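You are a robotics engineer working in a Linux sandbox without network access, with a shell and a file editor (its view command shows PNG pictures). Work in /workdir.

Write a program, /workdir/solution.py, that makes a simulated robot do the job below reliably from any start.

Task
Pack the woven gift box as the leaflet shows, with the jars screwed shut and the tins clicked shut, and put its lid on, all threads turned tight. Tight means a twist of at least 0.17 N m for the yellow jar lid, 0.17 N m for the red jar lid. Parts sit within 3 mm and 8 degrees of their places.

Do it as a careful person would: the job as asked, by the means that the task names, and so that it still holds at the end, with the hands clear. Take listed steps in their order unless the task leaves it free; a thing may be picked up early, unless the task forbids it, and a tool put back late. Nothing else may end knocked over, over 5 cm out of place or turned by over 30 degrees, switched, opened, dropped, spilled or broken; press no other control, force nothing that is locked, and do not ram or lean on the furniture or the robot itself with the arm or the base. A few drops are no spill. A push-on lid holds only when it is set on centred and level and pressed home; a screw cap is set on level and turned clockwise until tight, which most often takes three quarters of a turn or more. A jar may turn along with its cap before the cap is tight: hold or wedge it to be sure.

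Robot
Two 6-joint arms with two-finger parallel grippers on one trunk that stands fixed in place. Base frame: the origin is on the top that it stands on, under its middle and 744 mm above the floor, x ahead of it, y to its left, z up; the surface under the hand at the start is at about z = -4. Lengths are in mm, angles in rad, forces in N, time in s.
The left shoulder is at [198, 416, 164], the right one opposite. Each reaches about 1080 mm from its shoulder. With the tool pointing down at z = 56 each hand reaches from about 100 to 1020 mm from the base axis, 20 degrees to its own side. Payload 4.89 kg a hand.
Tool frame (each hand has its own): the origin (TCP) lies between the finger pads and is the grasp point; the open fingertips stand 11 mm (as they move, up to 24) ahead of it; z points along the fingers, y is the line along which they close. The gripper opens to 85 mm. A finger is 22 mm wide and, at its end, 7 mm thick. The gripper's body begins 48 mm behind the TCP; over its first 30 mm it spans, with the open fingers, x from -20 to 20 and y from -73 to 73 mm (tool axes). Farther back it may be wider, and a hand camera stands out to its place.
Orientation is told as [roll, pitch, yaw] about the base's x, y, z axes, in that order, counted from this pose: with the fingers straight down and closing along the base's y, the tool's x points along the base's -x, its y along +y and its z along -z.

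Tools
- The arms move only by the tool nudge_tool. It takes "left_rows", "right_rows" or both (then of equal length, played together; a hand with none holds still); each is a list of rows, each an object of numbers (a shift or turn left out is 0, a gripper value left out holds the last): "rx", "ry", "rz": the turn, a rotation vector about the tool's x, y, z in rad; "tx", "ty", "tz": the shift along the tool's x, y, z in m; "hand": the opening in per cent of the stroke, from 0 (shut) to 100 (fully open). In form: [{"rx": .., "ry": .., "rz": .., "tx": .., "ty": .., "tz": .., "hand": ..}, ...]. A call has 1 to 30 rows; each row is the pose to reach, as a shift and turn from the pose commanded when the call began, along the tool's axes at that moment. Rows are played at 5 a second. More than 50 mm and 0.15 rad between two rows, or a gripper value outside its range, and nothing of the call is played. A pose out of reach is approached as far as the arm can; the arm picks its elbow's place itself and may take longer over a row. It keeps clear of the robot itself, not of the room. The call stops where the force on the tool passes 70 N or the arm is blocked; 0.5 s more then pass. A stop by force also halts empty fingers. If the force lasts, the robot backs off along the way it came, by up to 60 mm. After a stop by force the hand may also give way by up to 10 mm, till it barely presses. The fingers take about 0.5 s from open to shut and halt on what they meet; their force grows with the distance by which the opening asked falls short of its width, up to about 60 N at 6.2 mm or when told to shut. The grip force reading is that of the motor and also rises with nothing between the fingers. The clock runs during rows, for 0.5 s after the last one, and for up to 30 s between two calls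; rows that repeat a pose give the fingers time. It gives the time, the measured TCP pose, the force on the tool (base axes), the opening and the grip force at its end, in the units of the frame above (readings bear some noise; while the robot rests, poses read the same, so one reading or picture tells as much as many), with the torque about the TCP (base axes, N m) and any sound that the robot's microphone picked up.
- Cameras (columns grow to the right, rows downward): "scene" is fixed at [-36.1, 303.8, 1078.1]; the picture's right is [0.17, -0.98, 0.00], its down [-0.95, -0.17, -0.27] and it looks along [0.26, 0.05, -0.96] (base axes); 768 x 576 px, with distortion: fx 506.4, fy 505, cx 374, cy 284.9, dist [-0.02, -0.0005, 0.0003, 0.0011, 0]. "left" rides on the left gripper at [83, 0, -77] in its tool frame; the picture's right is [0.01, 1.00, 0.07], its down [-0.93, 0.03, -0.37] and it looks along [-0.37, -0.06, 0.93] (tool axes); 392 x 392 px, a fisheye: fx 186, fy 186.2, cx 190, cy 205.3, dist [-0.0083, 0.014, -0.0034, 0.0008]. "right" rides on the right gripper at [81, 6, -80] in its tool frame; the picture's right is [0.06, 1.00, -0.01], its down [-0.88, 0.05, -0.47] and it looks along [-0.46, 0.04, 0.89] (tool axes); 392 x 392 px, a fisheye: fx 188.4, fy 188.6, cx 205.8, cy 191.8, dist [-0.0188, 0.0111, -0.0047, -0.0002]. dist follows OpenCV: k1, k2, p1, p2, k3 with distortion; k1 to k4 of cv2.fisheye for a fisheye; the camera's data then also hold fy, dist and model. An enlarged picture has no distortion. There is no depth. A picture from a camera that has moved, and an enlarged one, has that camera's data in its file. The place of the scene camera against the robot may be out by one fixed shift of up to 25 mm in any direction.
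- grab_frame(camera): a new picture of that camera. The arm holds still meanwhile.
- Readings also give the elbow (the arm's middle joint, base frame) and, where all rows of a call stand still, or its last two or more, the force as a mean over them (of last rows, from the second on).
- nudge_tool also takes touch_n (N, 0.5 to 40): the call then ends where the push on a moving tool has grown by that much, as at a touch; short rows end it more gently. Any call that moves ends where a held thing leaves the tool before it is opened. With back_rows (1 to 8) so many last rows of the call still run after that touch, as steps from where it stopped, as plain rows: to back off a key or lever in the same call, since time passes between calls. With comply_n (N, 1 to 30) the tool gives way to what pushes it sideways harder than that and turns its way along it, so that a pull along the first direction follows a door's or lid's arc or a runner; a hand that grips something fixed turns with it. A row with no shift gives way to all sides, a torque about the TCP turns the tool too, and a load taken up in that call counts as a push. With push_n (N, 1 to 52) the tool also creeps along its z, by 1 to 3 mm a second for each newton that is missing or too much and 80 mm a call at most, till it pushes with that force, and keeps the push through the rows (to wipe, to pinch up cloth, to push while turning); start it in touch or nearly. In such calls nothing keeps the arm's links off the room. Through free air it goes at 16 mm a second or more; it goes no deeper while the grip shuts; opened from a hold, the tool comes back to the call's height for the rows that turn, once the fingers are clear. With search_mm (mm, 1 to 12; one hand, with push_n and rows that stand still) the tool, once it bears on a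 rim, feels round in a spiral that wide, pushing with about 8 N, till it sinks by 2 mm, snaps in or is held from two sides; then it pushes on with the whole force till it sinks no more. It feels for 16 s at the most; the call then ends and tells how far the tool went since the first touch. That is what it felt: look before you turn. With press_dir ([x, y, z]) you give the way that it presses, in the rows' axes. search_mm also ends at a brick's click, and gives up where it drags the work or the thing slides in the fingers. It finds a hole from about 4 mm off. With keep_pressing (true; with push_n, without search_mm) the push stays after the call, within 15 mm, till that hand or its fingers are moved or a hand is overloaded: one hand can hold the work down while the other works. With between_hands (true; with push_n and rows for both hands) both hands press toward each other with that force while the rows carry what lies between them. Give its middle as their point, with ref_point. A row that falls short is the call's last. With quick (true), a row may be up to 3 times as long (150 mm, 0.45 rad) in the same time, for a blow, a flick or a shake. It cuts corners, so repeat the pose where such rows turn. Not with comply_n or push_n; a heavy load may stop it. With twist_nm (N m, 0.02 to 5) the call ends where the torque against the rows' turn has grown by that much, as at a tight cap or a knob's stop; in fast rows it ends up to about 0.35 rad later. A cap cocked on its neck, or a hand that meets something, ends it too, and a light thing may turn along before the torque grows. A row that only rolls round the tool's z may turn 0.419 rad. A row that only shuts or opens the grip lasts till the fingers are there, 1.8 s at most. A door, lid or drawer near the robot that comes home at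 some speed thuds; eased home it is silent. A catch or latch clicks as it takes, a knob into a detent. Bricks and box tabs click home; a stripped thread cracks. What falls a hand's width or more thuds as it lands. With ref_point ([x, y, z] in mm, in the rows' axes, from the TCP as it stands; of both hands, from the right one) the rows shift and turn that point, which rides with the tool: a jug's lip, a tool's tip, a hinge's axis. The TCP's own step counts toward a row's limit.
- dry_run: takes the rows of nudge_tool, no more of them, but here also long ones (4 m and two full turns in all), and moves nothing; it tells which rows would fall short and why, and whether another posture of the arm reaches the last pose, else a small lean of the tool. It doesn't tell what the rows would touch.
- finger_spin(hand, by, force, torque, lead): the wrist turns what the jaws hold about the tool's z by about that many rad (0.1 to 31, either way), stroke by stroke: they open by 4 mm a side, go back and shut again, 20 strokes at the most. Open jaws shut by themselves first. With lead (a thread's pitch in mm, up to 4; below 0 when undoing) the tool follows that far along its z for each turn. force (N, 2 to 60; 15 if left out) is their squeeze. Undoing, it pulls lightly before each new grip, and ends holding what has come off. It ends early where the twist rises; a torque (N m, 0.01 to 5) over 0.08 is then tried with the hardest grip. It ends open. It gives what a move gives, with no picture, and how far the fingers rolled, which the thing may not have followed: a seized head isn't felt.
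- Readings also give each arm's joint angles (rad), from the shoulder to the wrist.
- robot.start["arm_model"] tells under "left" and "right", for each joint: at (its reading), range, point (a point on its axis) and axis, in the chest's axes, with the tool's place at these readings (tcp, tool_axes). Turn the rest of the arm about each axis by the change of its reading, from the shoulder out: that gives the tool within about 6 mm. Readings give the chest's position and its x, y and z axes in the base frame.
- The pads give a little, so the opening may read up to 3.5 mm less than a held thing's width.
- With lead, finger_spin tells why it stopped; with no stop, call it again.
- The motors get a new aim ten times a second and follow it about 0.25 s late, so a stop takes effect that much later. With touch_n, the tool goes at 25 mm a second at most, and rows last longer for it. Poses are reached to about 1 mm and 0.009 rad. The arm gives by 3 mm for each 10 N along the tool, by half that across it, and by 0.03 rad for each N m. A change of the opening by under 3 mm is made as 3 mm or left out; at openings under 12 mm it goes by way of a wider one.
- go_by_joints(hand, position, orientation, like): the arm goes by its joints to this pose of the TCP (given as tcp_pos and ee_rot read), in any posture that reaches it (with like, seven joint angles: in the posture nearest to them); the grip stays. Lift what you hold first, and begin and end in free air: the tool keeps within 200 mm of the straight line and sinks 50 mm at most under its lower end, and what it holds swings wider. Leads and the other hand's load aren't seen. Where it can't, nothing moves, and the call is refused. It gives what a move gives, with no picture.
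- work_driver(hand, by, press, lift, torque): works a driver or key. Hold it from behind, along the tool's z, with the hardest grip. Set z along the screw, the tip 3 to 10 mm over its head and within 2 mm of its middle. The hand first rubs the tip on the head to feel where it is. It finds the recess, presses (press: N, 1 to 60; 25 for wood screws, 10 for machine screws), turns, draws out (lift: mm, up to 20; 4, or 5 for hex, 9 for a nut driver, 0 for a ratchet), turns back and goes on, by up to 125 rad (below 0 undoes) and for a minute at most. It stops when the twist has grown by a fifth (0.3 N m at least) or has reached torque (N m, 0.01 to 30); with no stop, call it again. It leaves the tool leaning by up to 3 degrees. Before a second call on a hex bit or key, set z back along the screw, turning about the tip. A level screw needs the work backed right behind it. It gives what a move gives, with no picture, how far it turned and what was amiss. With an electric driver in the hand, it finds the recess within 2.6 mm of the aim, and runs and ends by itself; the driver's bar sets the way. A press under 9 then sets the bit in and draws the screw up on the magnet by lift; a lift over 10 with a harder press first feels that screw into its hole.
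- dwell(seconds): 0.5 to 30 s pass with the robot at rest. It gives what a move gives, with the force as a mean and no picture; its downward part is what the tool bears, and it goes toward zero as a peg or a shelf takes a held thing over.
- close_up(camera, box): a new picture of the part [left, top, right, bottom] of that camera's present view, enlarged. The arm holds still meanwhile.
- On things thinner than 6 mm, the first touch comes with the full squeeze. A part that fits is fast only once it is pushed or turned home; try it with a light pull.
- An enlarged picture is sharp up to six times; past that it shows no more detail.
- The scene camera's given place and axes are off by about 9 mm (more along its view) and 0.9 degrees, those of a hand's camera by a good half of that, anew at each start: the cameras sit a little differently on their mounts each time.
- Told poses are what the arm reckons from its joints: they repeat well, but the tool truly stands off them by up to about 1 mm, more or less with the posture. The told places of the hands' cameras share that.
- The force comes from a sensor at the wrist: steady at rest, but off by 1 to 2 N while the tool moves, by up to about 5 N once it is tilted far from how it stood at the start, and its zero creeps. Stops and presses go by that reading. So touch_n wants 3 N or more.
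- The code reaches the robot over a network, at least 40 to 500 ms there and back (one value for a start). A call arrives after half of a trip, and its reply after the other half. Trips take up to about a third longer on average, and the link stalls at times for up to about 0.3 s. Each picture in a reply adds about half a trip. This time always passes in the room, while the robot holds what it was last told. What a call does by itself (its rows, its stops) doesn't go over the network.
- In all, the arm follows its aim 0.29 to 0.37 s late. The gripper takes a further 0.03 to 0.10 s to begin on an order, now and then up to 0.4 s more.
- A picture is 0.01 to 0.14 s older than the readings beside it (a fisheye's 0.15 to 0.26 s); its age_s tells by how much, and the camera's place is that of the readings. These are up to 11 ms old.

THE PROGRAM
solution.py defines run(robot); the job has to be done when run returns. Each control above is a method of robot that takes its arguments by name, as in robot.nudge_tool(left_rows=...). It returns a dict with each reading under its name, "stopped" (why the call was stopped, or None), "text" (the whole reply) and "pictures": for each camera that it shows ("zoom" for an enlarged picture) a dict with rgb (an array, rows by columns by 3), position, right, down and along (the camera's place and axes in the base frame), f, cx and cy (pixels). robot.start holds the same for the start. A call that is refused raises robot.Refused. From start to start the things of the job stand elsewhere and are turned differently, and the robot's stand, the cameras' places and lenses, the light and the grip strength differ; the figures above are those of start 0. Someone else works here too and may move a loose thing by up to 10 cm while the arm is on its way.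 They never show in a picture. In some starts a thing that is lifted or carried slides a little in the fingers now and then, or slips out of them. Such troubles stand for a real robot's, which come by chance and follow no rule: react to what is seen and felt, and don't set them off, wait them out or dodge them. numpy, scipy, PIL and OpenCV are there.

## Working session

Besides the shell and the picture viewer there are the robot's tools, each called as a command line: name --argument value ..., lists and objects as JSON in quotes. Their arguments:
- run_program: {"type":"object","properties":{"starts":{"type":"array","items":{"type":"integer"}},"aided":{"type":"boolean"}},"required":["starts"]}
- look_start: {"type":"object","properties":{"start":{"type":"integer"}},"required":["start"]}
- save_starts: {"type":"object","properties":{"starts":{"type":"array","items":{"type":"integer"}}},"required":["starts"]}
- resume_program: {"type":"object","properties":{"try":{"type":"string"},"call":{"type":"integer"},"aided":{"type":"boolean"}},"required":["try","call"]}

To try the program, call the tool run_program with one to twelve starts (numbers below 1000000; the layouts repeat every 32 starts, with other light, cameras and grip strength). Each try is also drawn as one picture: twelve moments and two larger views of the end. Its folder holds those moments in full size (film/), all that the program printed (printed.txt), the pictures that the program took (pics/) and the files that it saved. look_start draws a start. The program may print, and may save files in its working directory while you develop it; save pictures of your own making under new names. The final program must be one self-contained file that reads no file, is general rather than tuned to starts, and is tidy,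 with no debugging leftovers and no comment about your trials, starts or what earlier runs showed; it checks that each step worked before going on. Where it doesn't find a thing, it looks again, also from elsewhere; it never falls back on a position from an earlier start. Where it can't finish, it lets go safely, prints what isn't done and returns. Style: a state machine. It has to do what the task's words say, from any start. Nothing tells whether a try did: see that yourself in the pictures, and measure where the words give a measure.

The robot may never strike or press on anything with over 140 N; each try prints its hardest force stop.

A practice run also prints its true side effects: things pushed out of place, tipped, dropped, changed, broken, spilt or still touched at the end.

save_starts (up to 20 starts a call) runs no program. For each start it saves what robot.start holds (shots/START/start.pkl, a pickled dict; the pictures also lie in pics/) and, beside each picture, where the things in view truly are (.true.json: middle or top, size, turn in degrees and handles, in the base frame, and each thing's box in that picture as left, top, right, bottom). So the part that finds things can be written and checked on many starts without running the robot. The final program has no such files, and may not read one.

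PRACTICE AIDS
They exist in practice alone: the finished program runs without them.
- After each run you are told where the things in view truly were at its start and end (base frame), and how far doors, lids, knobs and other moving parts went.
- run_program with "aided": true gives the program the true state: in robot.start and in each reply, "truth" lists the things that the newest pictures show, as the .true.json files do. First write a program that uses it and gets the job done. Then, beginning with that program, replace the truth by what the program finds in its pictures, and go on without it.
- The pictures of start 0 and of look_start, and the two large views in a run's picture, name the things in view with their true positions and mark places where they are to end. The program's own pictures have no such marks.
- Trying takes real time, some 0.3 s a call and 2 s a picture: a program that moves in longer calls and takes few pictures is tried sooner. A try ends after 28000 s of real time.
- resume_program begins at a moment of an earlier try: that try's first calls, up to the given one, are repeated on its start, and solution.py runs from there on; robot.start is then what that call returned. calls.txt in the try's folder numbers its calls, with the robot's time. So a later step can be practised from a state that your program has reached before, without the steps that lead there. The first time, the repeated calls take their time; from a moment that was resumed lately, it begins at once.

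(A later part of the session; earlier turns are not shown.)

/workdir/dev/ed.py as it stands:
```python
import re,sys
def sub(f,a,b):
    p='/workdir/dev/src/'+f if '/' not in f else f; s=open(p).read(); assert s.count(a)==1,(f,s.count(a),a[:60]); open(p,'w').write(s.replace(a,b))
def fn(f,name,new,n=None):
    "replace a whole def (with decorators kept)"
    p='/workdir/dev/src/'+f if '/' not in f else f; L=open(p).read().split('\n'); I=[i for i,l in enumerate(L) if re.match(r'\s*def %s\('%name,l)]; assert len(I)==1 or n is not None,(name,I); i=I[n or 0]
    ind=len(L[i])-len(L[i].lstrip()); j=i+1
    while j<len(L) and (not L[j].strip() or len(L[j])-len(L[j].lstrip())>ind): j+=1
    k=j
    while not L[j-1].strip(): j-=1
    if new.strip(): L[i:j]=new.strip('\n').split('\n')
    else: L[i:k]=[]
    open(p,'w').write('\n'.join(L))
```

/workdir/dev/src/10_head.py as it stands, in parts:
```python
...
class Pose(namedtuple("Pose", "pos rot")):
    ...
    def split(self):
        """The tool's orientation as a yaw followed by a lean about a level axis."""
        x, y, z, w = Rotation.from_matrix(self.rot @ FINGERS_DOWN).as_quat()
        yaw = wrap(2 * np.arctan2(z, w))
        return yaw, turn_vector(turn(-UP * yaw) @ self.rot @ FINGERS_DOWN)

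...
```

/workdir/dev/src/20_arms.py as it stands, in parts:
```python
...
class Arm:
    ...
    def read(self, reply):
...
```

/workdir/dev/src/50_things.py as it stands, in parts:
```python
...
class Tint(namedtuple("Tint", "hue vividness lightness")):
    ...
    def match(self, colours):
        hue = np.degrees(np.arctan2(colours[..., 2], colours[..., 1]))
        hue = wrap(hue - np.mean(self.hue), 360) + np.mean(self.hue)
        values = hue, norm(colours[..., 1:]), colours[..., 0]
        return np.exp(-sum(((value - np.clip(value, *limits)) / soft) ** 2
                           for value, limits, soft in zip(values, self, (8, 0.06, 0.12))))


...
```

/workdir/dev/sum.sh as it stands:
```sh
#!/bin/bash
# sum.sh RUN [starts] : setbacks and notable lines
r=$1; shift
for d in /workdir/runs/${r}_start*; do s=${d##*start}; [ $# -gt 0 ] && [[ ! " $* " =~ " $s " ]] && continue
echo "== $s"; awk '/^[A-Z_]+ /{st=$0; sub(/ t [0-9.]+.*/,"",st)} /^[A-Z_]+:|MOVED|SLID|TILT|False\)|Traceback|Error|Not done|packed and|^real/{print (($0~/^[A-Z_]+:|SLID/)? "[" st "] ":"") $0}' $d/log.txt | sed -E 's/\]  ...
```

run_program --starts '[4,5,6,7,8,9,10,11,12,13,14,15]' --aided true

```text
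start 4: the program ran to its end; ended at 1791 s after 821 calls; force stops 0; side effects: none; picture: runs/020_start4/film.png
truly, at the start (base frame, mm): woven gift box middle [280.0, 16.0, 19.0], turned 14.0 degrees; woven lid middle [508.0, -268.0, 36.0], turned 6.0 degrees; long divider middle [499.0, 31.0, 20.0], turned 86.0 degrees; short divider middle [429.0, 36.0, 20.0], turned 86.0 degrees; short divider middle [464.0, 34.0, 20.0], turned 86.0 degrees; yellow turmeric jar middle [162.0, 235.0, 30.0], turned -32.0 degrees; red ginger jar middle [290.0, 417.0, 30.0], turned 77.0 degrees; green fingerroot tin middle [343.0, 161.0, 30.0], turned 99.0 degrees; blue galangal tin middle [339.0, -274.0, 30.0], turned 135.0 degrees; white tea carton middle [429.0, 487.0, 32.0], turned 58.0 degrees; purple tea carton middle [171.0, -187.0, 32.0], turned -83.0 degrees; yellow jar lid middle [443.0, 258.0, 1.0], turned 69.0 degrees; red jar lid middle [295.0, 329.0, 1.0], turned 99.0 degrees; green tin lid middle [409.0, 347.0, 1.0], turned 147.0 degrees; blue tin lid middle [372.0, 271.0, 1.0], turned -58.0 degrees; leaflet middle [639.0, 83.0, 120.0], turned -87.0 degrees
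truly, at the end (base frame, mm): woven gift box middle [281.0, 21.0, 19.0], turned 14.0 degrees; woven lid middle [281.0, 21.0, 71.0], turned 13.0 degrees; long divider middle [281.0, 21.0, 20.0], turned -166.0 degrees; short divider middle [253.0, 14.0, 20.0], turned 103.0 degrees; short divider middle [310.0, 27.0, 20.0], turned 103.0 degrees; yellow turmeric jar middle [331.0, 62.0, 35.0], turned -99.0 degrees; red ginger jar middle [218.0, 36.0, 35.0], turned 58.0 degrees; green fingerroot tin middle [346.0, 7.0, 35.0], turned 113.0 degrees; blue galangal tin middle [230.0, -22.0, 35.0], turned 132.0 degrees; white tea carton middle [275.0, 50.0, 37.0], turned -76.0 degrees; purple tea carton middle [288.0, -7.0, 37.0], turned -167.0 degrees; yellow jar lid middle [331.0, 62.0, 68.0], turned 44.0 degrees; red jar lid middle [218.0, 36.0, 68.0], turned 59.0 degrees; green tin lid middle [346.0, 7.0, 68.0], turned 146.0 degrees; blue tin lid middle [230.0, -22.0, 68.0], turned -150.0 degrees; hopper middle [514.0, -434.0, 16.0], turned -132.0 degrees
truly, parts that move: yellow key slides from 0 (shut) to 2 (open) mm: -0 at the start, -0 to -0 on the way, -0 at the end

start 5: the program ran to its end; ended at 1245 s after 603 calls; force stops 0; side effects: none; picture: runs/020_start5/film.png
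truly, at the start (base frame, mm): woven gift box middle [322.0, 206.0, 23.0], turned -94.0 degrees; woven lid middle [541.0, -96.0, 40.0], turned 162.0 degrees; long divider middle [514.0, 262.0, 24.0], turned 85.0 degrees; short divider middle [446.0, 270.0, 24.0], turned 84.0 degrees; short divider middle [480.0, 266.0, 24.0], turned 84.0 degrees; yellow turmeric jar middle [351.0, 471.0, 34.0], turned 10.0 degrees; red ginger jar middle [115.0, 40.0, 34.0], turned 161.0 degrees; green fingerroot tin middle [216.0, 429.0, 34.0], turned -153.0 degrees; blue galangal tin middle [543.0, 532.0, 34.0], turned 86.0 degrees; purple tea carton middle [290.0, 549.0, 35.0], turned 166.0 degrees; white tea carton middle [150.0, 227.0, 35.0], turned -167.0 degrees; yellow jar lid middle [298.0, 640.0, 5.0], turned 148.0 degrees; red jar lid middle [391.0, 345.0, 5.0], turned 89.0 degrees; green tin lid middle [588.0, 589.0, 5.0], turned 167.0 degrees; blue tin lid middle [374.0, 571.0, 5.0], turned 1.0 degrees; leaflet middle [637.0, 228.0, 133.0], turned -97.0 degrees
truly, at the end (base frame, mm): woven gift box middle [321.0, 208.0, 23.0], turned -93.0 degrees; woven lid middle [541.0, -96.0, 40.0], turned 162.0 degrees; long divider middle [321.0, 208.0, 24.0], turned 87.0 degrees; short divider middle [319.0, 180.0, 24.0], turned 177.0 degrees; short divider middle [323.0, 236.0, 24.0], turned 177.0 degrees; yellow turmeric jar middle [295.0, 267.0, 39.0], turned 5.0 degrees; red ginger jar middle [289.0, 154.0, 39.0], turned -137.0 degrees; green fingerroot tin middle [323.0, 367.0, 34.0], turned 179.0 degrees; blue galangal tin middle [347.0, 150.0, 39.0], turned 22.0 degrees; purple tea carton middle [290.0, 549.0, 35.0], turned 166.0 degrees; white tea carton middle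 [150.0, 227.0, 35.0], turned -167.0 degrees; yellow jar lid middle [295.0, 267.0, 71.0], turned -8.0 degrees; red jar lid middle [289.0, 154.0, 71.0], turned -63.0 degrees; green tin lid middle [323.0, 367.0, 67.0], turned 46.0 degrees; blue tin lid middle [374.0, 571.0, 5.0], turned 1.0 degrees; leaflet middle [548.0, -506.0, 133.0], turned -97.0 degrees

start 6: the program ran to its end; ended at 601 s after 293 calls; force stops 0; side effects: none; picture: runs/020_start6/film.png
truly, at the start (base frame, mm): woven gift box middle [340.0, 31.0, 25.0], turned -88.0 degrees; woven lid middle [269.0, -240.0, 42.0], turned -59.0 degrees; long divider middle [514.0, 39.0, 26.0], turned 86.0 degrees; short divider middle [445.0, 44.0, 26.0], turned 86.0 degrees; short divider middle [479.0, 42.0, 26.0], turned 86.0 degrees; yellow turmeric jar middle [194.0, -40.0, 36.0], turned 171.0 degrees; red ginger jar middle [501.0, 215.0, 36.0], turned -155.0 degrees; green fingerroot tin middle [177.0, 39.0, 36.0], turned 120.0 degrees; blue galangal tin middle [343.0, 167.0, 36.0], turned 171.0 degrees; purple tea carton middle [224.0, 299.0, 37.0], turned -93.0 degrees; white tea carton middle [525.0, -268.0, 37.0], turned 58.0 degrees; yellow jar lid middle [464.0, 171.0, 7.0], turned 107.0 degrees; red jar lid middle [425.0, 359.0, 7.0], turned 140.0 degrees; green tin lid middle [168.0, 162.0, 7.0], turned 114.0 degrees; blue tin lid middle [355.0, 277.0, 7.0], turned -86.0 degrees; leaflet middle [645.0, 49.0, 135.0], turned -95.0 degrees
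truly, at the end (base frame, mm): woven gift box middle [340.0, 31.0, 25.0], turned -88.0 degrees; woven lid middle [269.0, -240.0, 42.0], turned -59.0 degrees; long divider middle [512.0, 39.0, 26.0], turned 86.0 degrees; short divider middle [443.0, 48.0, 26.0], turned 86.0 degrees; short divider middle [478.0, 42.0, 26.0], turned 86.0 degrees; yellow turmeric jar middle [194.0, -40.0, 36.0], turned 171.0 degrees; red ginger jar middle [501.0, 215.0, 36.0], turned -155.0 degrees; green fingerroot tin middle [177.0, 39.0, 36.0], turned 120.0 degrees; blue galangal tin middle [343.0, 167.0, 36.0], turned 171.0 degrees; purple tea carton middle [224.0, 299.0, 37.0], turned -93.0 degrees; white tea carton middle [525.0, -268.0, 37.0], turned 58.0 degrees; yellow jar lid middle [464.0, 171.0, 7.0], turned 107.0 degrees; red jar lid middle [425.0, 359.0, 7.0], turned 140.0 degrees; green tin lid middle [168.0, 162.0, 7.0], turned 114.0 degrees; blue tin lid middle [355.0, 277.0, 7.0], turned -86.0 degrees; brass collar middle [398.0, -387.0, 9.0], turned -48.0 degrees

start 7: the program ran to its end; ended at 1490 s after 647 calls; force stops 0; side effects: none; picture: runs/020_start7/film.png
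truly, at the start (base frame, mm): woven gift box middle [286.0, 31.0, 16.0], turned -93.0 degrees; woven lid middle [291.0, -288.0, 32.0], turned 8.0 degrees; long divider middle [449.0, 66.0, 16.0], turned 95.0 degrees; short divider middle [385.0, 60.0, 17.0], turned 95.0 degrees; short divider middle [417.0, 63.0, 17.0], turned 95.0 degrees; yellow turmeric jar middle [175.0, -48.0, 26.0], turned 19.0 degrees; red ginger jar middle [331.0, 194.0, 26.0], turned 98.0 degrees; green fingerroot tin middle [48.0, 111.0, 26.0], turned -7.0 degrees; blue galangal tin middle [289.0, -107.0, 26.0], turned -33.0 degrees; white tea carton middle [441.0, -116.0, 27.0], turned -130.0 degrees; purple tea carton middle [525.0, 288.0, 27.0], turned 47.0 degrees; yellow jar lid middle [327.0, 389.0, -1.0], turned 3.0 degrees; red jar lid middle [159.0, 301.0, -1.0], turned 49.0 degrees; green tin lid middle [355.0, 291.0, -1.0], turned 29.0 degrees; blue tin lid middle [279.0, 257.0, -1.0], turned -53.0 degrees; leaflet middle [610.0, 21.0, 120.0], turned -90.0 degrees
truly, at the end (base frame, mm): woven gift box middle [285.0, 32.0, 16.0], turned -93.0 degrees; woven lid middle [291.0, -288.0, 32.0], turned 8.0 degrees; long divider middle [285.0, 32.0, 16.0], turned 87.0 degrees; short divider middle [287.0, 59.0, 17.0], turned 177.0 degrees; short divider middle [283.0, 6.0, 17.0], turned 177.0 degrees; yellow turmeric jar middle [172.0, -16.0, 12.0], turned -21.0 degrees; red ginger jar middle [331.0, 194.0, 26.0], turned 98.0 degrees; green fingerroot tin middle [48.0, 111.0, 26.0], turned -7.0 degrees; blue galangal tin middle [289.0, -107.0, 26.0], turned -33.0 degrees; white tea carton middle [441.0, -116.0, 27.0], turned -130.0 degrees; purple tea carton middle [525.0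, 288.0, 27.0], turned 47.0 degrees; yellow jar lid middle [327.0, 389.0, -1.0], turned 3.0 degrees; red jar lid middle [159.0, 301.0, -1.0], turned 49.0 degrees; green tin lid middle [355.0, 291.0, -1.0], turned 29.0 degrees; blue tin lid middle [279.0, 257.0, -1.0], turned -53.0 degrees; hopper middle [485.0, -510.0, 14.0], turned -97.0 degrees
truly, parts that move: yellow key slides from 0 (shut) to 2 (open) mm: -0 at the start, -0 to -0 on the way, -0 at the end

start 8: the program ran to its end; ended at 1253 s after 646 calls; force stops 0; side effects: none; picture: runs/020_start8/film.png
truly, at the start (base frame, mm): woven gift box middle [254.0, 81.0, 17.0], turned -84.0 degrees; woven lid middle [283.0, -164.0, 33.0], turned 96.0 degrees; long divider middle [440.0, 93.0, 13.0], turned 103.0 degrees; short divider middle [363.0, 85.0, 18.0], turned 102.0 degrees; short divider middle [393.0, 99.0, 18.0], turned 101.0 degrees; yellow turmeric jar middle [138.0, 173.0, 27.0], turned -139.0 degrees; red ginger jar middle [112.0, -36.0, 27.0], turned -48.0 degrees; green fingerroot tin middle [242.0, 439.0, 27.0], turned -125.0 degrees; blue galangal tin middle [340.0, 440.0, 27.0], turned 55.0 degrees; purple tea carton middle [354.0, 350.0, 29.0], turned 46.0 degrees; white tea carton middle [105.0, 72.0, 29.0], turned 93.0 degrees; yellow jar lid middle [333.0, 284.0, 1.0], turned -123.0 degrees; red jar lid middle [150.0, 278.0, 1.0], turned -94.0 degrees; green tin lid middle [68.0, 263.0, 1.0], turned -50.0 degrees; blue tin lid middle [266.0, 359.0, 1.0], turned -86.0 degrees; leaflet middle [565.0, 133.0, 132.0], turned -86.0 degrees
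truly, at the end (base frame, mm): woven gift box middle [254.0, 82.0, 17.0], turned -85.0 degrees; woven lid middle [255.0, 83.0, 65.0], turned 95.0 degrees; long divider middle [254.0, 82.0, 18.0], turned 95.0 degrees; short divider middle [252.0, 109.0, 18.0], turned -175.0 degrees; short divider middle [256.0, 56.0, 18.0], turned -175.0 degrees; yellow turmeric jar middle [224.0, 133.0, 32.0], turned -113.0 degrees; red ginger jar middle [233.0, 27.0, 32.0], turned -29.0 degrees; green fingerroot tin middle [275.0, 138.0, 32.0], turned -150.0 degrees; blue galangal tin middle [285.0, 32.0, 32.0], turned -25.0 degrees; purple tea carton middle [228.0, 80.0, 33.0], turned 5.0 degrees; white tea carton middle [280.0, 84.0, 33.0], turned 95.0 degrees; yellow jar lid middle [224.0, 133.0, 62.0], turned -146.0 degrees; red jar lid middle [233.0, 27.0, 62.0], turned -99.0 degrees; green tin lid middle [275.0, 138.0, 62.0], turned -98.0 degrees; blue tin lid middle [285.0, 32.0, 62.0], turned -39.0 degrees; leaflet middle [622.0, -605.0, 132.0], turned -86.0 degrees

start 9: the program ran to its end; ended at 846 s after 377 calls; force stops 0; side effects: none; picture: runs/020_start9/film.png
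truly, at the start (base frame, mm): woven gift box middle [290.0, 68.0, 23.0], turned -97.0 degrees; woven lid middle [369.0, -144.0, 39.0], turned -96.0 degrees; long divider middle [474.0, 137.0, 19.0], turned 90.0 degrees; short divider middle [393.0, 151.0, 24.0], turned 87.0 degrees; short divider middle [425.0, 149.0, 24.0], turned 87.0 degrees; yellow turmeric jar middle [10.0, 272.0, 34.0], turned -125.0 degrees; red ginger jar middle [498.0, 365.0, 34.0], turned -108.0 degrees; green fingerroot tin middle [278.0, 313.0, 34.0], turned 132.0 degrees; blue galangal tin middle [214.0, 437.0, 34.0], turned -117.0 degrees; purple tea carton middle [95.0, 23.0, 35.0], turned 54.0 degrees; white tea carton middle [160.0, -145.0, 35.0], turned 30.0 degrees; yellow jar lid middle [410.0, 297.0, 6.0], turned -180.0 degrees; red jar lid middle [357.0, 504.0, 6.0], turned 176.0 degrees; green tin lid middle [156.0, 227.0, 6.0], turned 86.0 degrees; blue tin lid middle [261.0, 216.0, 6.0], turned 157.0 degrees; leaflet middle [604.0, 121.0, 131.0], turned -87.0 degrees
truly, at the end (base frame, mm): woven gift box middle [290.0, 67.0, 23.0], turned -97.0 degrees; woven lid middle [369.0, -144.0, 39.0], turned -96.0 degrees; long divider middle [290.0, 67.0, 24.0], turned 83.0 degrees; short divider middle [294.0, 95.0, 24.0], turned 173.0 degrees; short divider middle [286.0, 41.0, 24.0], turned 173.0 degrees; yellow turmeric jar middle [270.0, 126.0, 38.0], turned -161.0 degrees; red ginger jar middle [257.0, 16.0, 38.0], turned -130.0 degrees; green fingerroot tin middle [325.0, 118.0, 38.0], turned -145.0 degrees; blue galangal tin middle [214.0, 437.0, 34.0], turned -117.0 degrees; purple tea carton middle [95.0, 23.0, 35.0], turned 54.0 degrees; white tea carton middle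 [160.0, -145.0, 35.0], turned 30.0 degrees; yellow jar lid middle [410.0, 297.0, 6.0], turned -180.0 degrees; red jar lid middle [357.0, 504.0, 6.0], turned 176.0 degrees; green tin lid middle [156.0, 227.0, 6.0], turned 86.0 degrees; blue tin lid middle [261.0, 216.0, 6.0], turned 157.0 degrees; hopper middle [473.0, -445.0, 19.0], turned -97.0 degrees

start 10: the program ran to its end; ended at 1182 s after 673 calls; force stops 0; side effects: none; picture: runs/020_start10/film.png
truly, at the start (base frame, mm): woven gift box middle [290.0, 59.0, 22.0], turned 32.0 degrees; woven lid middle [471.0, -242.0, 39.0], turned 101.0 degrees; long divider middle [500.0, 84.0, 23.0], turned 95.0 degrees; short divider middle [432.0, 78.0, 23.0], turned 95.0 degrees; short divider middle [466.0, 81.0, 23.0], turned 95.0 degrees; yellow turmeric jar middle [191.0, 467.0, 33.0], turned 144.0 degrees; red ginger jar middle [210.0, -225.0, 33.0], turned 77.0 degrees; green fingerroot tin middle [284.0, 354.0, 33.0], turned 56.0 degrees; blue galangal tin middle [267.0, 257.0, 33.0], turned 4.0 degrees; white tea carton middle [370.0, 220.0, 34.0], turned -154.0 degrees; purple tea carton middle [289.0, -124.0, 34.0], turned 159.0 degrees; yellow jar lid middle [455.0, 381.0, 4.0], turned -177.0 degrees; red jar lid middle [471.0, 268.0, 4.0], turned -153.0 degrees; green tin lid middle [378.0, 296.0, 4.0], turned 89.0 degrees; blue tin lid middle [114.0, 159.0, 4.0], turned 106.0 degrees; leaflet middle [634.0, 97.0, 129.0], turned -89.0 degrees
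truly, at the end (base frame, mm): woven gift box middle [292.0, 60.0, 22.0], turned 32.0 degrees; woven lid middle [293.0, 59.0, 73.0], turned -148.0 degrees; long divider middle [292.0, 60.0, 23.0], turned -148.0 degrees; short divider middle [317.0, 75.0, 23.0], turned 122.0 degrees; short divider middle [268.0, 44.0, 23.0], turned 122.0 degrees; yellow turmeric jar middle [326.0, 115.0, 38.0], turned 90.0 degrees; red ginger jar middle [228.0, 54.0, 38.0], turned 116.0 degrees; green fingerroot tin middle [356.0, 65.0, 38.0], turned -32.0 degrees; blue galangal tin middle [259.0, 6.0, 38.0], turned -69.0 degrees; white tea carton middle [277.0, 84.0, 39.0], turned -58.0 degrees; purple tea carton middle [307.0, 36.0, 39.0], turned 122.0 degrees; yellow jar lid middle [326.0, 115.0, 70.0], turned 77.0 degrees; red jar lid middle [228.0, 54.0, 70.0], turned -112.0 degrees; green tin lid middle [356.0, 65.0, 70.0], turned 106.0 degrees; blue tin lid middle [259.0, 6.0, 70.0], turned 63.0 degrees; hopper middle [496.0, -468.0, 17.0], turned -118.0 degrees

start 11: the program ran to its end; ended at 1059 s after 624 calls; force stops 0; side effects: none; picture: runs/020_start11/film.png
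truly, at the start (base frame, mm): woven gift box middle [337.0, 45.0, 21.0], turned -95.0 degrees; woven lid middle [331.0, -216.0, 38.0], turned 177.0 degrees; long divider middle [511.0, 80.0, 22.0], turned 91.0 degrees; short divider middle [423.0, 89.0, 17.0], turned 95.0 degrees; short divider middle [478.0, 74.0, 22.0], turned 91.0 degrees; yellow turmeric jar middle [327.0, 183.0, 32.0], turned 121.0 degrees; red ginger jar middle [500.0, 260.0, 32.0], turned 1.0 degrees; green fingerroot tin middle [168.0, -60.0, 32.0], turned 20.0 degrees; blue galangal tin middle [147.0, 104.0, 32.0], turned -109.0 degrees; white tea carton middle [315.0, 309.0, 33.0], turned 8.0 degrees; purple tea carton middle [400.0, -105.0, 33.0], turned -12.0 degrees; yellow jar lid middle [234.0, 175.0, 4.0], turned -85.0 degrees; red jar lid middle [396.0, 237.0, 4.0], turned 43.0 degrees; green tin lid middle [554.0, 286.0, 4.0], turned 149.0 degrees; blue tin lid middle [209.0, 459.0, 4.0], turned -73.0 degrees; leaflet middle [638.0, 16.0, 134.0], turned -96.0 degrees
truly, at the end (base frame, mm): woven gift box middle [340.0, 49.0, 21.0], turned -96.0 degrees; woven lid middle [342.0, 49.0, 71.0], turned -96.0 degrees; long divider middle [340.0, 49.0, 22.0], turned 84.0 degrees; short divider middle [343.0, 77.0, 22.0], turned 174.0 degrees; short divider middle [337.0, 21.0, 22.0], turned 174.0 degrees; yellow turmeric jar middle [318.0, 107.0, 37.0], turned 103.0 degrees; red ginger jar middle [307.0, -3.0, 37.0], turned -11.0 degrees; green fingerroot tin middle [373.0, 101.0, 37.0], turned -1.0 degrees; blue galangal tin middle [361.0, -10.0, 37.0], turned -162.0 degrees; white tea carton middle [313.0, 51.0, 38.0], turned -6.0 degrees; purple tea carton middle [368.0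, 46.0, 38.0], turned -6.0 degrees; yellow jar lid middle [318.0, 107.0, 68.0], turned 155.0 degrees; red jar lid middle [307.0, -3.0, 68.0], turned -168.0 degrees; green tin lid middle [373.0, 101.0, 68.0], turned -142.0 degrees; blue tin lid middle [361.0, -10.0, 68.0], turned -154.0 degrees; brass collar middle [461.0, -435.0, 7.0], turned -132.0 degrees

start 12: the program ran to its end; ended at 789 s after 350 calls; force stops 0; side effects: none; picture: runs/020_start12/film.png
truly, at the start (base frame, mm): woven gift box middle [310.0, 225.0, 17.0], turned -88.0 degrees; woven lid middle [305.0, -12.0, 35.0], turned -81.0 degrees; long divider middle [480.0, 259.0, 18.0], turned 86.0 degrees; short divider middle [392.0, 262.0, 13.0], turned -93.0 degrees; short divider middle [445.0, 262.0, 18.0], turned 86.0 degrees; yellow turmeric jar middle [455.0, -46.0, 29.0], turned -75.0 degrees; red ginger jar middle [176.0, 359.0, 29.0], turned 29.0 degrees; green fingerroot tin middle [311.0, 396.0, 29.0], turned -105.0 degrees; blue galangal tin middle [255.0, 468.0, 29.0], turned 146.0 degrees; white tea carton middle [115.0, 49.0, 30.0], turned 54.0 degrees; purple tea carton middle [189.0, 174.0, 30.0], turned -85.0 degrees; yellow jar lid middle [144.0, 592.0, -1.0], turned 149.0 degrees; red jar lid middle [256.0, 558.0, -1.0], turned 59.0 degrees; green tin lid middle [440.0, 466.0, -1.0], turned 18.0 degrees; blue tin lid middle [437.0, 625.0, -1.0], turned 170.0 degrees; pouch middle [144.0, 939.0, 10.0]
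truly, at the end (base frame, mm): woven gift box middle [309.0, 227.0, 17.0], turned -88.0 degrees; woven lid middle [305.0, -12.0, 35.0], turned -81.0 degrees; long divider middle [309.0, 227.0, 18.0], turned 92.0 degrees; short divider middle [308.0, 256.0, 18.0], turned -178.0 degrees; short divider middle [310.0, 198.0, 18.0], turned -178.0 degrees; yellow turmeric jar middle [275.0, 285.0, 34.0], turned 2.0 degrees; red ginger jar middle [177.0, 357.0, 29.0], turned 36.0 degrees; green fingerroot tin middle [311.0, 396.0, 29.0], turned -105.0 degrees; blue galangal tin middle [255.0, 468.0, 29.0], turned 146.0 degrees; white tea carton middle [115.0, 49.0, 30.0], turned 54.0 degrees; purple tea carton middle [189.0, 174.0, 30.0], turned -85.0 degrees; yellow jar lid middle [144.0, 592.0, -1.0], turned 149.0 degrees; red jar lid middle [256.0, 558.0, -1.0], turned 59.0 degrees; green tin lid middle [440.0, 466.0, -1.0], turned 18.0 degrees; blue tin lid middle [437.0, 625.0, -1.0], turned 170.0 degrees; leaflet middle [620.0, -506.0, 117.0], turned -89.0 degrees

start 13: the program ran to its end; ended at 263 s after 116 calls; force stops 0; side effects: none; picture: runs/020_start13/film.png
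truly, at the start (base frame, mm): woven gift box middle [219.0, 133.0, 23.0], turned 0.0 degrees; woven lid middle [423.0, -128.0, 41.0], turned -88.0 degrees; long divider middle [456.0, 105.0, 24.0], turned 97.0 degrees; short divider middle [386.0, 97.0, 24.0], turned 97.0 degrees; short divider middle [421.0, 101.0, 24.0], turned 97.0 degrees; yellow turmeric jar middle [400.0, 286.0, 35.0], turned 132.0 degrees; red ginger jar middle [90.0, -43.0, 35.0], turned 78.0 degrees; green fingerroot tin middle [386.0, 351.0, 35.0], turned -107.0 degrees; blue galangal tin middle [301.0, 290.0, 35.0], turned -107.0 degrees; purple tea carton middle [192.0, -101.0, 36.0], turned -92.0 degrees; white tea carton middle [431.0, 477.0, 36.0], turned -153.0 degrees; yellow jar lid middle [259.0, 365.0, 5.0], turned -167.0 degrees; red jar lid middle [89.0, 300.0, 5.0], turned 102.0 degrees; green tin lid middle [221.0, 270.0, 5.0], turned 90.0 degrees; blue tin lid middle [209.0, 538.0, 5.0], turned 124.0 degrees; leaflet middle [603.0, 161.0, 126.0], turned -89.0 degrees
truly, at the end (base frame, mm): woven gift box middle [221.0, 133.0, 23.0], turned 0.0 degrees; woven lid middle [423.0, -128.0, 41.0], turned -88.0 degrees; long divider middle [221.0, 134.0, 24.0], turned 180.0 degrees; short divider middle [386.0, 97.0, 24.0], turned 97.0 degrees; short divider middle [421.0, 101.0, 24.0], turned 97.0 degrees; yellow turmeric jar middle [400.0, 286.0, 35.0], turned 132.0 degrees; red ginger jar middle [90.0, -43.0, 35.0], turned 78.0 degrees; green fingerroot tin middle [386.0, 351.0, 35.0], turned -107.0 degrees; blue galangal tin middle [301.0, 290.0, 35.0], turned -107.0 degrees; purple tea carton middle [192.0, -101.0, 36.0], turned -92.0 degrees; white tea carton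 middle [431.0, 477.0, 36.0], turned -153.0 degrees; yellow jar lid middle [259.0, 365.0, 5.0], turned -167.0 degrees; red jar lid middle [89.0, 300.0, 5.0], turned 102.0 degrees; green tin lid middle [221.0, 270.0, 5.0], turned 90.0 degrees; blue tin lid middle [209.0, 538.0, 5.0], turned 124.0 degrees; leaflet middle [626.0, -593.0, 126.0], turned -88.0 degrees
truly, parts that move: yellow key slides from 0 (shut) to 2 (open) mm: -0 at the start, -0 to -0 on the way, -0 at the end

start 14: the program ran to its end; ended at 1067 s after 596 calls; force stops 0; side effects: none; picture: runs/020_start14/film.png
truly, at the start (base frame, mm): woven gift box middle [355.0, 309.0, 17.0], turned -89.0 degrees; woven lid middle [377.0, 66.0, 33.0], turned -57.0 degrees; long divider middle [518.0, 358.0, 18.0], turned 95.0 degrees; short divider middle [451.0, 352.0, 17.0], turned 95.0 degrees; short divider middle [483.0, 380.0, 17.0], turned 95.0 degrees; yellow turmeric jar middle [276.0, 439.0, 27.0], turned 7.0 degrees; red ginger jar middle [242.0, 262.0, 27.0], turned 114.0 degrees; green fingerroot tin middle [180.0, 568.0, 27.0], turned 103.0 degrees; blue galangal tin middle [348.0, 600.0, 27.0], turned 134.0 degrees; white tea carton middle [228.0, 117.0, 29.0], turned 114.0 degrees; purple tea carton middle [414.0, 486.0, 29.0], turned -58.0 degrees; yellow jar lid middle [422.0, 683.0, -1.0], turned 154.0 degrees; red jar lid middle [189.0, 696.0, -1.0], turned -174.0 degrees; green tin lid middle [491.0, 698.0, -1.0], turned 60.0 degrees; blue tin lid middle [451.0, 574.0, -1.0], turned 121.0 degrees; brass collar middle [466.0, -103.0, 1.0], turned -64.0 degrees
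truly, at the end (base frame, mm): woven gift box middle [356.0, 310.0, 17.0], turned -89.0 degrees; woven lid middle [356.0, 311.0, 67.0], turned -89.0 degrees; long divider middle [357.0, 310.0, 17.0], turned 91.0 degrees; short divider middle [357.0, 338.0, 17.0], turned -179.0 degrees; short divider middle [357.0, 283.0, 17.0], turned -179.0 degrees; yellow turmeric jar middle [327.0, 366.0, 32.0], turned -11.0 degrees; red ginger jar middle [328.0, 254.0, 32.0], turned 156.0 degrees; green fingerroot tin middle [383.0, 367.0, 32.0], turned -121.0 degrees; blue galangal tin middle [384.0, 254.0, 32.0], turned -150.0 degrees; white tea carton middle [328.0, 310.0, 34.0], turned -179.0 degrees; purple tea carton middle [385.0, 310.0, 34.0], turned -89.0 degrees; yellow jar lid middle [327.0, 366.0, 64.0], turned -7.0 degrees; red jar lid middle [328.0, 254.0, 64.0], turned -106.0 degrees; green tin lid middle [383.0, 367.0, 64.0], turned 151.0 degrees; blue tin lid middle [384.0, 254.0, 64.0], turned -148.0 degrees; leaflet middle [599.0, -418.0, 129.0], turned -94.0 degrees

start 15: the program ran to its end; ended at 1122 s after 613 calls; force stops 0; side effects: none; picture: runs/020_start15/film.png
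truly, at the start (base frame, mm): woven gift box middle [308.0, 78.0, 22.0], turned -87.0 degrees; woven lid middle [371.0, -157.0, 38.0], turned -87.0 degrees; long divider middle [480.0, 78.0, 23.0], turned 98.0 degrees; short divider middle [414.0, 69.0, 23.0], turned 98.0 degrees; short divider middle [447.0, 73.0, 23.0], turned 98.0 degrees; yellow turmeric jar middle [132.0, -34.0, 32.0], turned 81.0 degrees; red ginger jar middle [143.0, 181.0, 32.0], turned -160.0 degrees; green fingerroot tin middle [59.0, -155.0, 32.0], turned -139.0 degrees; blue galangal tin middle [103.0, 226.0, 32.0], turned -72.0 degrees; white tea carton middle [326.0, 390.0, 34.0], turned -132.0 degrees; purple tea carton middle [395.0, 344.0, 34.0], turned -171.0 degrees; yellow jar lid middle [358.0, 276.0, 4.0], turned 73.0 degrees; red jar lid middle [494.0, 423.0, 4.0], turned -41.0 degrees; green tin lid middle [384.0, 441.0, 4.0], turned -83.0 degrees; blue tin lid middle [246.0, 278.0, 4.0], turned 53.0 degrees; leaflet middle [621.0, 110.0, 135.0], turned -88.0 degrees
truly, at the end (base frame, mm): woven gift box middle [311.0, 77.0, 22.0], turned -87.0 degrees; woven lid middle [371.0, -157.0, 38.0], turned -87.0 degrees; long divider middle [311.0, 77.0, 23.0], turned 93.0 degrees; short divider middle [309.0, 106.0, 23.0], turned -177.0 degrees; short divider middle [313.0, 49.0, 23.0], turned -177.0 degrees; yellow turmeric jar middle [281.0, 132.0, 37.0], turned 110.0 degrees; red ginger jar middle [285.0, 21.0, 37.0], turned 138.0 degrees; green fingerroot tin middle [336.0, 135.0, 37.0], turned -168.0 degrees; blue galangal tin middle [340.0, 22.0, 37.0], turned -39.0 degrees; white tea carton middle [326.0, 390.0, 34.0], turned -132.0 degrees; purple tea carton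 middle [395.0, 344.0, 34.0], turned -171.0 degrees; yellow jar lid middle [281.0, 132.0, 68.0], turned -74.0 degrees; red jar lid middle [285.0, 21.0, 68.0], turned 85.0 degrees; green tin lid middle [336.0, 135.0, 68.0], turned -140.0 degrees; blue tin lid middle [340.0, 22.0, 68.0], turned 41.0 degrees; hopper middle [455.0, -479.0, 18.0], turned -131.0 degrees
```

```bash
cd /workdir; W=150 dev/sum.sh 020
```

```text
== 10
[CARRY second short divider right # 151] it slipped out of the fingers
[GRASP yellow jar left # 186] the yellow jar is not where it was last seen
[GRASP yellow jar left # 199] the fingers have closed to 39.3 mm
[GRASP yellow jar left # 208] the yellow jar is not where it was last seen
   ...x1
[PUT_ASIDE yellow jar right # 270]    seen [-0.0  0.0 -3.3] sup 0.60 SLID [ 0.0  0.0 -5.4]
[CARRY green tin right # 339]    seen [-0.8 -0.0  5.5] sup 0.67 SLID [0.0 0.0 4.5]
[CARRY yellow lid right # 392]    seen [ 0.6 -0.0 -1.0] sup 0.77 SLID [ 1.3  0.0 -1.7]
   => [('yellow jar', [2.7, 1.66, 0.0], False)]
   => [('red jar', [2.25, 1.69, 0.0], False)]
[CARRY woven lid right # 652]    seen [0.6 0.0 1.9] sup 0.88 SLID [-3.1  0.0  0.0]
The box is packed and its lid is on.
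real 1645 cpu 55 clock 1181.8
== 11
  MOVED blue galangal tin [147.0, 104.0, 32.0] [200.0, 33.0, 32.0] 0
[GRASP blue tin right # 252] the blue tin is not where it was last seen
   => [('yellow jar', [2.15, 0.84, 0.0], False)]
   => [('red jar', [2.08, 0.97, 0.0], False)]
[CHECK red jar right # 426] the box is not where it was last seen
[CARRY woven lid right # 602]    seen [ 0.9 -0.0  1.0] sup 0.94 SLID [-1.8  0.0  0.0]
The box is packed and its lid is on.
real 1582 cpu 45 clock 1059.3
== 12
[CARRY first short divider right # 123] it slipped out of the fingers
   => [('yellow jar', [2.02, 0.94, 0.0], False)]
   ...x1
[GRASP red jar left # 266] the fingers have closed to 39.6 mm
   ...x2
[GRASP red jar left # 295] the fingers met something at the red jar
[GRASP red jar left # 303] the fingers have closed to 39.6 mm
   ...x2
[PUT_ASIDE red jar right # 342] the right arm has no free way to [447.0  93.0 106.0]
   ...x8
Not done: red jar, green tin, blue tin, yellow lid, red lid, green lid, blue lid, purple carton, white carton, woven lid.
real 1048 cpu 145 clock 788.9
== 13
[CHECK long divider right # 108] neither hand can take the first short divider where it stands
   ...x14
Not done: first short divider, second short divider, yellow jar, red jar, green tin, blue tin, yellow lid, red lid, green lid, blue lid, purple carton
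real 351 cpu 33 clock 262.8
== 14
[PUT_ASIDE green tin left # 248]    seen [-1.0  0.0  0.2] sup 0.93 SLID [ 0.0  0.0 -1.0]
[CARRY yellow lid left # 318]    seen [-2.6 -0.0  2.7] sup 0.74 SLID [-2.6  0.0  3.0]
   => [('yellow jar', [3.45, 1.06, 0.0], False)]
The box is packed and its lid is on.
real 1524 cpu 46 clock 1066.8
== 15
[CARRY red jar right # 217]    seen [-0.0 -0.0  7.3] sup 0.60 SLID [0.0 0.0 5.4]
[CARRY blue tin right # 271]    seen [ 0.8  0.0 -0.8] sup 0.57 SLID [ 1.4  0.0 -2.0]
   => [('red jar', [2.02, 1.16, 0.0], False)]
   => [('green tin', [1.84, 0.59, 0.0], False)]
[CARRY purple carton right # 525]    seen [-4.8  0.0  6.4] sup 0.61 SLID [-3.9  0.0  4.9]
[SET_DOWN purple carton right # 532] there is nothing under the purple carton
[CARRY purple carton right # 536]    seen [-7.4  0.0  9.4] sup 0.46 SLID [-6.6  0.0  7.9]
[SET_DOWN purple carton right # 542] there is nothing under the purple carton
[CARRY purple carton right # 546]    seen [ 6.2  0.0 -2.3] sup 0.57 SLID [ 7.1  0.0 -3.7]
[SET_DOWN purple carton right # 552] there is nothing under the purple carton
[PUT_ASIDE purple carton right # 556]    seen [-5.9 -0.0  4.7] sup 0.60 SLID [-5.0  0.0  3.2]
[PUT_ASIDE purple carton right # 556] there is nothing under the purple carton
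[PUT_ASIDE purple carton right # 561]    seen [-5.9 -0.0  4.7] sup 0.41 SLID [-5.0  0.0  3.2]
[PUT_ASIDE purple carton right # 561] the purple carton does not sit right in the fingers
[PUT_ASIDE purple carton right # 565]    seen [-5.9 -0.0  4.7] sup 0.39 SLID [-5.0  0.0  3.2]
[PUT_ASIDE purple carton right # 565] the purple carton does not sit right in the fingers
[PUT_ASIDE purple carton right # 569]    seen [-5.9 -0.0  4.7] sup 0.34 SLID [-5.0  0.0  3.2]
[PUT_ASIDE purple carton right # 569] the purple carton does not sit right in the fingers
[PUT_ASIDE purple carton right # 573]    seen [-5.9 -0.0  4.7] sup 0.40 SLID [-5.0  0.0  3.2]
[PUT_ASIDE purple carton right # 573] the purple carton does not sit right in the fingers
[PUT_ASIDE purple carton right # 576]    seen [-5.9 -0.0  4.7] sup 0.37 SLID [-5.0  0.0  3.2]
[PUT_ASIDE purple carton right # 576] the purple carton does not sit right in the fingers
[PUT_ASIDE purple carton right # 579]    seen [-5.9 -0.0  4.7] sup 0.34 SLID [-5.0  0.0  3.2]
[PUT_ASIDE purple carton right # 579] the purple carton does not sit right in the fingers
[PUT_ASIDE purple carton right # 582]    seen [-5.9 -0.0  4.7] sup 0.39 SLID [-5.0  0.0  3.2]
[PUT_ASIDE purple carton right # 582] the purple carton does not sit right in the fingers
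[PUT_ASIDE purple carton right # 586]    seen [-5.9 -0.0  4.7] sup 0.42 SLID [-5.0  0.0  3.2]
[PUT_ASIDE purple carton right # 586] the purple carton does not sit right in the fingers
[PUT_ASIDE purple carton right # 589]    seen [-3.2  0.0  5.3] sup 0.43 SLID [-2.3  0.0  3.8]
[PUT_ASIDE purple carton right # 589] there is nothing under the purple carton
[PUT_ASIDE purple carton right # 594]    seen [-4.1  0.0  8.1] sup 0.44 SLID [-3.3  0.0  6.7]
[PUT_ASIDE purple carton right # 594] there is nothing under the purple carton
[PUT_ASIDE purple carton right # 599]    seen [-1.7 -0.0  7.5] sup 0.51 SLID [0.0 0.0 6.1]
[PUT_ASIDE purple carton right # 599] there is nothing under the purple carton
[PUT_ASIDE purple carton right # 603]    seen [-3.8  0.0 10.4] sup 0.44 SLID [-2.9  0.0  8.9]
[PUT_ASIDE purple carton right # 603] there is nothing under the purple carton
Not done: purple carton, white carton, woven lid.
real 1538 cpu 43 clock 1122.0
== 4
[SLOT_IN first short divider right # 123] the divider's end met the box
[SEARCH yellow jar right # 190] the yellow jar is not where it was last seen
   ...x5
[CARRY blue tin right # 498]    seen [-0.3  0.0  3.6] sup 0.64 SLID [0.0 0.0 2.6]
   => [('yellow jar', [1.79, 1.58, 0.0], False)]
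The box is packed and its lid is on.
real 2297 cpu 57 clock 1791.2
== 5
[SLOT_IN long divider right # 93]    felt dz -3.7 SLID
[CARRY yellow jar left # 218]    seen [-0.0  0.0  6.0] sup 0.68 SLID [0.0 0.0 5.0]
   => [('yellow jar', [3.12, 1.03, 0.0], False)]
[CARRY red lid left # 392]    seen [ 0.2  0.0 -1.2] sup 0.98 SLID [ 0.0  0.0 -1.0]
[CLICK green lid left # 447] the green lid did not click
[CARRY green lid left # 459]    seen [ 0.6  0.0 -9.2] sup 0.95 SLID [ 0.0  0.0 -8.4]
[CLICK green lid left # 465] the green lid did not click
[CARRY green lid left # 477]    seen [ 0.3  0.0 -8.7] sup 0.86 SLID [ 0.0  0.0 -7.9]
[CLICK green lid left # 483] the green lid did not click
[PUT_ASIDE green lid left # 495]    seen [ 0.4 -0.0 -9.3] sup 0.95 SLID [ 0.0  0.0 -8.5]
[CLICK green lid right # 520] the green lid did not click
[CARRY green lid right # 532]    seen [ 0.0  0.0 -8.2] sup 0.95 SLID [ 0.0  0.0 -8.8]
[CLICK green lid right # 539] the green lid did not click
  MOVED green fingerroot tin [351.0, 263.0, 39.0] [357.0, 264.0, 39.0] 0
[CARRY green lid right # 551]    seen [-0.0  0.0 -8.4] sup 0.91 SLID [ 0.0  0.0 -9.0]
[CLICK green lid right # 558] the green lid did not click
[PUT_ASIDE green lid right # 570] the right arm fell short of [322.0 367.0  46.0] (the rows fell short)
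   ...x9
Not done: green lid, blue lid, purple carton, white carton, woven lid.
real 1943 cpu 43 clock 1245.3
== 6
[SEARCH long divider right # 72] the long divider is not where it was last seen
[SLOT_IN long divider right # 98] the divider's end met the box
   ...x5
[SLOT_IN long divider right # 196]    felt dz 6.4 SLID
[SLOT_IN long divider right # 196] the divider's end met the box
[SLOT_IN long divider right # 208]    felt dz 6.4 SLID
[SLOT_IN long divider right # 208] the divider's end met the box
[SLOT_IN long divider right # 220]    felt dz 5.9 SLID
[SLOT_IN long divider right # 220] the divider's end met the box
[GRASP long divider right # 232] the fingers have closed to 0.0 mm
[SLOT_IN long divider right # 254] the divider did not touch the box's rim
   ...x2
[GRASP long divider right # 279] the fingers have closed to 0.0 mm
[PUT_ASIDE long divider right # 286] the fingers have closed to 0.0 mm
Not done: long divider, first short divider, second short divider, yellow jar, red jar, green tin, blue tin, yellow lid, red lid, green lid, blue lid,
real 822 cpu 34 clock 600.6
== 7
[CARRY yellow jar right # 184] it slipped out of the fingers
   m18 yellow jar [167.4 -37.9  -7.0] d [-7.5 10.1  0.0] sup 0.20 0.24 err [ -4.6 -21.9  14.9] TILT 91
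[GRASP yellow jar right # 187] the yellow jar is not where it was last seen
[SEARCH yellow jar right # 189] the yellow jar is not where it was last seen
   ...x12
Not done: yellow jar, red jar, green tin, blue tin, yellow lid, red lid, green lid, blue lid, purple carton, white carton, woven lid.
real 1664 cpu 46 clock 1489.8
== 8
[CARRY red jar right # 222]    seen [0.0 0.0 6.8] sup 0.70 SLID [0.0 0.0 4.4]
[GRASP green tin right # 239] the right arm fell short of [242.0 439.0  90.0] (the rows fell short)
[CARRY blue tin left # 312]    seen [0.3 0.0 0.7] sup 0.58 SLID [1.1 0.0 0.0]
[GRASP yellow lid left # 329] the yellow lid does not sit right in the fingers
   => [('red jar', [2.02, 0.67, 0.0], False)]
[CARRY green lid right # 468]    seen [0.1 0.0 4.4] sup 0.98 SLID [0.0 0.0 4.0]
  MOVED blue tin lid [266.0, 359.0, 1.0] [212.0, 412.0, 1.0] 0
[GRASP blue lid right # 490] the blue lid is not where it was last seen
[CARRY woven lid right # 614] it slipped out of the fingers
[CARRY woven lid right # 625]    seen [ 0.4  0.0 11.0] sup 0.96 SLID [ 0.0  0.0 10.3]
The box is packed and its lid is on.
real 1707 cpu 53 clock 1252.6
== 9
[SLOT_IN long divider right # 93]    felt dz -3.3 SLID
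[GRASP first short divider right # 117] the first short divider is not where it was last seen
[GRASP blue tin right # 298] the right arm fell short of [214.0 438.0  97.0] (the rows fell short)
   ...x14
Not done: blue tin, yellow lid, red lid, green lid, blue lid, purple carton, white carton, woven lid.
real 1000 cpu 57 clock 846.3
```

```bash
cd /workdir && cat > dev/slides.py <<'E'
import re,glob,sys,numpy as np
for d in sorted(glob.glob(f'runs/{sys.argv[1]}_start*')):
    L=open(d+'/log.txt').read().split('\n'); st=''; ref=None; n=0
    for i,l in enumerate(L):
        if re.match(r'[A-Z_]+ ',l): st=l.split(' #')[0]
        m=re.match(r'\s+h(\d+) in hand true-assumed \[(.*)\] tilt (\d+) (.*)',l)
        if m:
            v=np.array(m[2].split(),float)
            if st.startswith('GRASP'): ref=v; n=0
            n+=1
            if n<3 and (np.abs(v-ref).max()>2 or int(m[3])>1 or 'SLID' in L[i+1] or np.abs(ref).max()>2.5): print(d.split('start')[1],'h'+m[1],st,'ref',ref,'true',(v-ref).round(1),'tilt',m[3],m[4],'|',L[i+1].strip()[5:] if 'seen' in L[i+1] else '')
        if 'left the tool' in l: print(d.split('start')[1],st,'SLIP',re.sub(r'the held thing left the tool','',l.strip())[:60], '|',[x.strip()[-60:] for x in L[i:i+6] if 'err' in x][:1])
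E
python3 dev/slides.py 020 | cut -c1-210
```

```text
10 CARRY second short divider right SLIP # 152  row 7 (right hand):   [468.9  57.7 110.6] yaw -1.48 l | ['.0   2.8] d [ 0.3 -4.4  0.0] sup 0.98 0.98 err [0.3 0.0 0.9]']
10 h25 PUT_ASIDE yellow jar right ref [ 0.2 -0.3  0.8] true [0.  1.2 0.3] tilt 0 w 34.6/34.8 17.8 | [-0.0  0.0 -3.3] sup 0.60 SLID [ 0.0  0.0 -5.4]
10 h28 GRASP yellow jar right ref [-0.1  0.5  3.6] true [0. 0. 0.] tilt 0 w 34.3/34.8 17.7 | [0.0 0.0 3.9] sup 0.52
10 h30 CARRY yellow jar right ref [-0.1  0.5  3.6] true [ 0.4 -0.2  0.3] tilt 0 w 34.3/34.8 17.9 | [-0.0 -0.0  3.7] sup 0.67
10 h44 CARRY green tin right ref [0.  0.  0.8] true [0.1 0.  4.4] tilt 0 w 37.0/37.3 18.0 | [-0.8 -0.0  5.5] sup 0.67 SLID [0.0 0.0 4.5]
10 h58 CARRY yellow lid right ref [0.  0.4 1.1] true [ 0.1  0.2 -0.1] tilt 0 w 40.9/41.3 25.1 | [ 0.6 -0.0 -1.0] sup 0.77 SLID [ 1.3  0.0 -1.7]
10 h63 GRASP yellow jar right ref [0.1 0.4 2.6] true [0. 0. 0.] tilt 0 w 40.9/41.3 24.6 | [-0.6 -0.0  0.6] sup 0.93
10 h75 GRASP red jar right ref [1.  0.6 2.9] true [0. 0. 0.] tilt 0 w 41.2/41.3 31.8 | [-0.7  0.0  0.5] sup 0.72
10 h117 CARRY woven lid right ref [0.  0.4 0.9] true [0.6 0.  0.6] tilt 0 w 24.8/25.2 32.0 | [0.6 0.0 1.9] sup 0.88 SLID [-3.1  0.0  0.0]
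11 h113 CARRY woven lid right ref [-0.4  0.  -0.2] true [0.2 0.  0.5] tilt 0 w 24.5/24.6 66.4 | [ 0.9 -0.0  1.0] sup 0.94 SLID [-1.8  0.0  0.0]
12 CARRY first short divider right SLIP # 124  row 5 (right hand):   [393.5 296.7  90.8] yaw 1.51 le | [' -7.6] d [-0.2  1.9  0.0] sup 0.98 0.98 err [-0.6  0.4  1.2]']
14 h36 PUT_ASIDE green tin left ref [-0.8 -0.1 -0. ] true [ 0.5  0.3 -1. ] tilt 0 w 36.3/36.6 33.6 | [-1.0  0.0  0.2] sup 0.93 SLID [ 0.0  0.0 -1.0]
14 h55 CARRY yellow lid left ref [ 0.2 -0.  -0.3] true [-0.3  0.1 -0.1] tilt 0 w 40.0/40.5 84.7 | [-2.6 -0.0  2.7] sup 0.74 SLID [-2.6  0.0  3.0]
15 h26 CARRY red jar right ref [-0.1  0.1  0.9] true [ 0.  -0.7 -0.7] tilt 0 w 33.6/34.0 22.6 | [-0.0 -0.0  7.3] sup 0.60 SLID [0.0 0.0 5.4]
15 h40 CARRY blue tin right ref [0.5 0.3 0.9] true [-0.6  0.  -1. ] tilt 0 w 36.5/36.4 24.0 | [ 0.8  0.0 -0.8] sup 0.57 SLID [ 1.4  0.0 -2.0]
15 h85 CARRY purple carton right ref [0.2 0.4 0.4] true [262.   69.1  94.7] tilt 0 w 39.1/39.3 0.1 | [-4.8  0.0  6.4] sup 0.61 SLID [-3.9  0.0  4.9]
4 h41 CARRY blue tin right ref [-0.3 -0.6  0.4] true [0.2 0.7 2.7] tilt 0 w 37.6/38.0 20.7 | [-0.3  0.0  3.6] sup 0.64 SLID [0.0 0.0 2.6]
4 h53 GRASP yellow jar right ref [ 0.1 -0.2  2.6] true [0. 0. 0.] tilt 0 w 42.0/42.1 67.8 | [ 4.1  0.0 10.9] sup 0.73
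5 h19 CARRY yellow jar left ref [-0.7 -0.7  0.1] true [1.2 0.7 5.3] tilt 1 w 34.1/34.5 17.0 | [-0.0  0.0  6.0] sup 0.68 SLID [0.0 0.0 5.0]
5 h59 CARRY red lid left ref [ 0.1 -0.8  0.7] true [ 0.   0.9 -0.1] tilt 0 w 40.3/40.9 40.4 | [ 0.2  0.0 -1.2] sup 0.98 SLID [ 0.0  0.0 -1.0]
7 CARRY yellow jar right SLIP # 185  row 6 (right hand):   [174.7 -47.9 127.7] yaw 0.52 le | ['7.5 10.1  0.0] sup 0.20 0.24 err [ -4.6 -21.9  14.9] TILT 91']
8 h26 CARRY red jar right ref [ 0.7 -0.2  0.8] true [ 0.1  0.3 -0.1] tilt 0 w 31.9/32.2 26.2 | [0.0 0.0 6.8] sup 0.70 SLID [0.0 0.0 4.4]
8 h42 CARRY blue tin left ref [0.6 0.9 0.8] true [ 0.4 -1.1 -1. ] tilt 0 w 34.3/34.5 25.6 | [0.3 0.0 0.7] sup 0.58 SLID [1.1 0.0 0.0]
8 h72 CARRY green lid right ref [ 0.3 -0.2  0.3] true [-0.2 -0.1  4. ] tilt 0 w 38.7/39.1 63.6 | [0.1 0.0 4.4] sup 0.98 SLID [0.0 0.0 4.0]
8 CARRY woven lid right SLIP # 615  row 5 (right hand):   [ 281.9 -163.4  126.7] yaw 0.12 | [' -5.7] d [ 0.1 -0.5  0.0] sup 0.64 0.65 err [-0.3  0.2  0.4]']
8 h112 CARRY woven lid right ref [-0.5 -0.6  0.4] true [ 0.2  0.6 10. ] tilt 0 w 22.0/23.3 68.3 | [ 0.4  0.0 11.0] sup 0.96 SLID [ 0.0  0.0 10.3]
```

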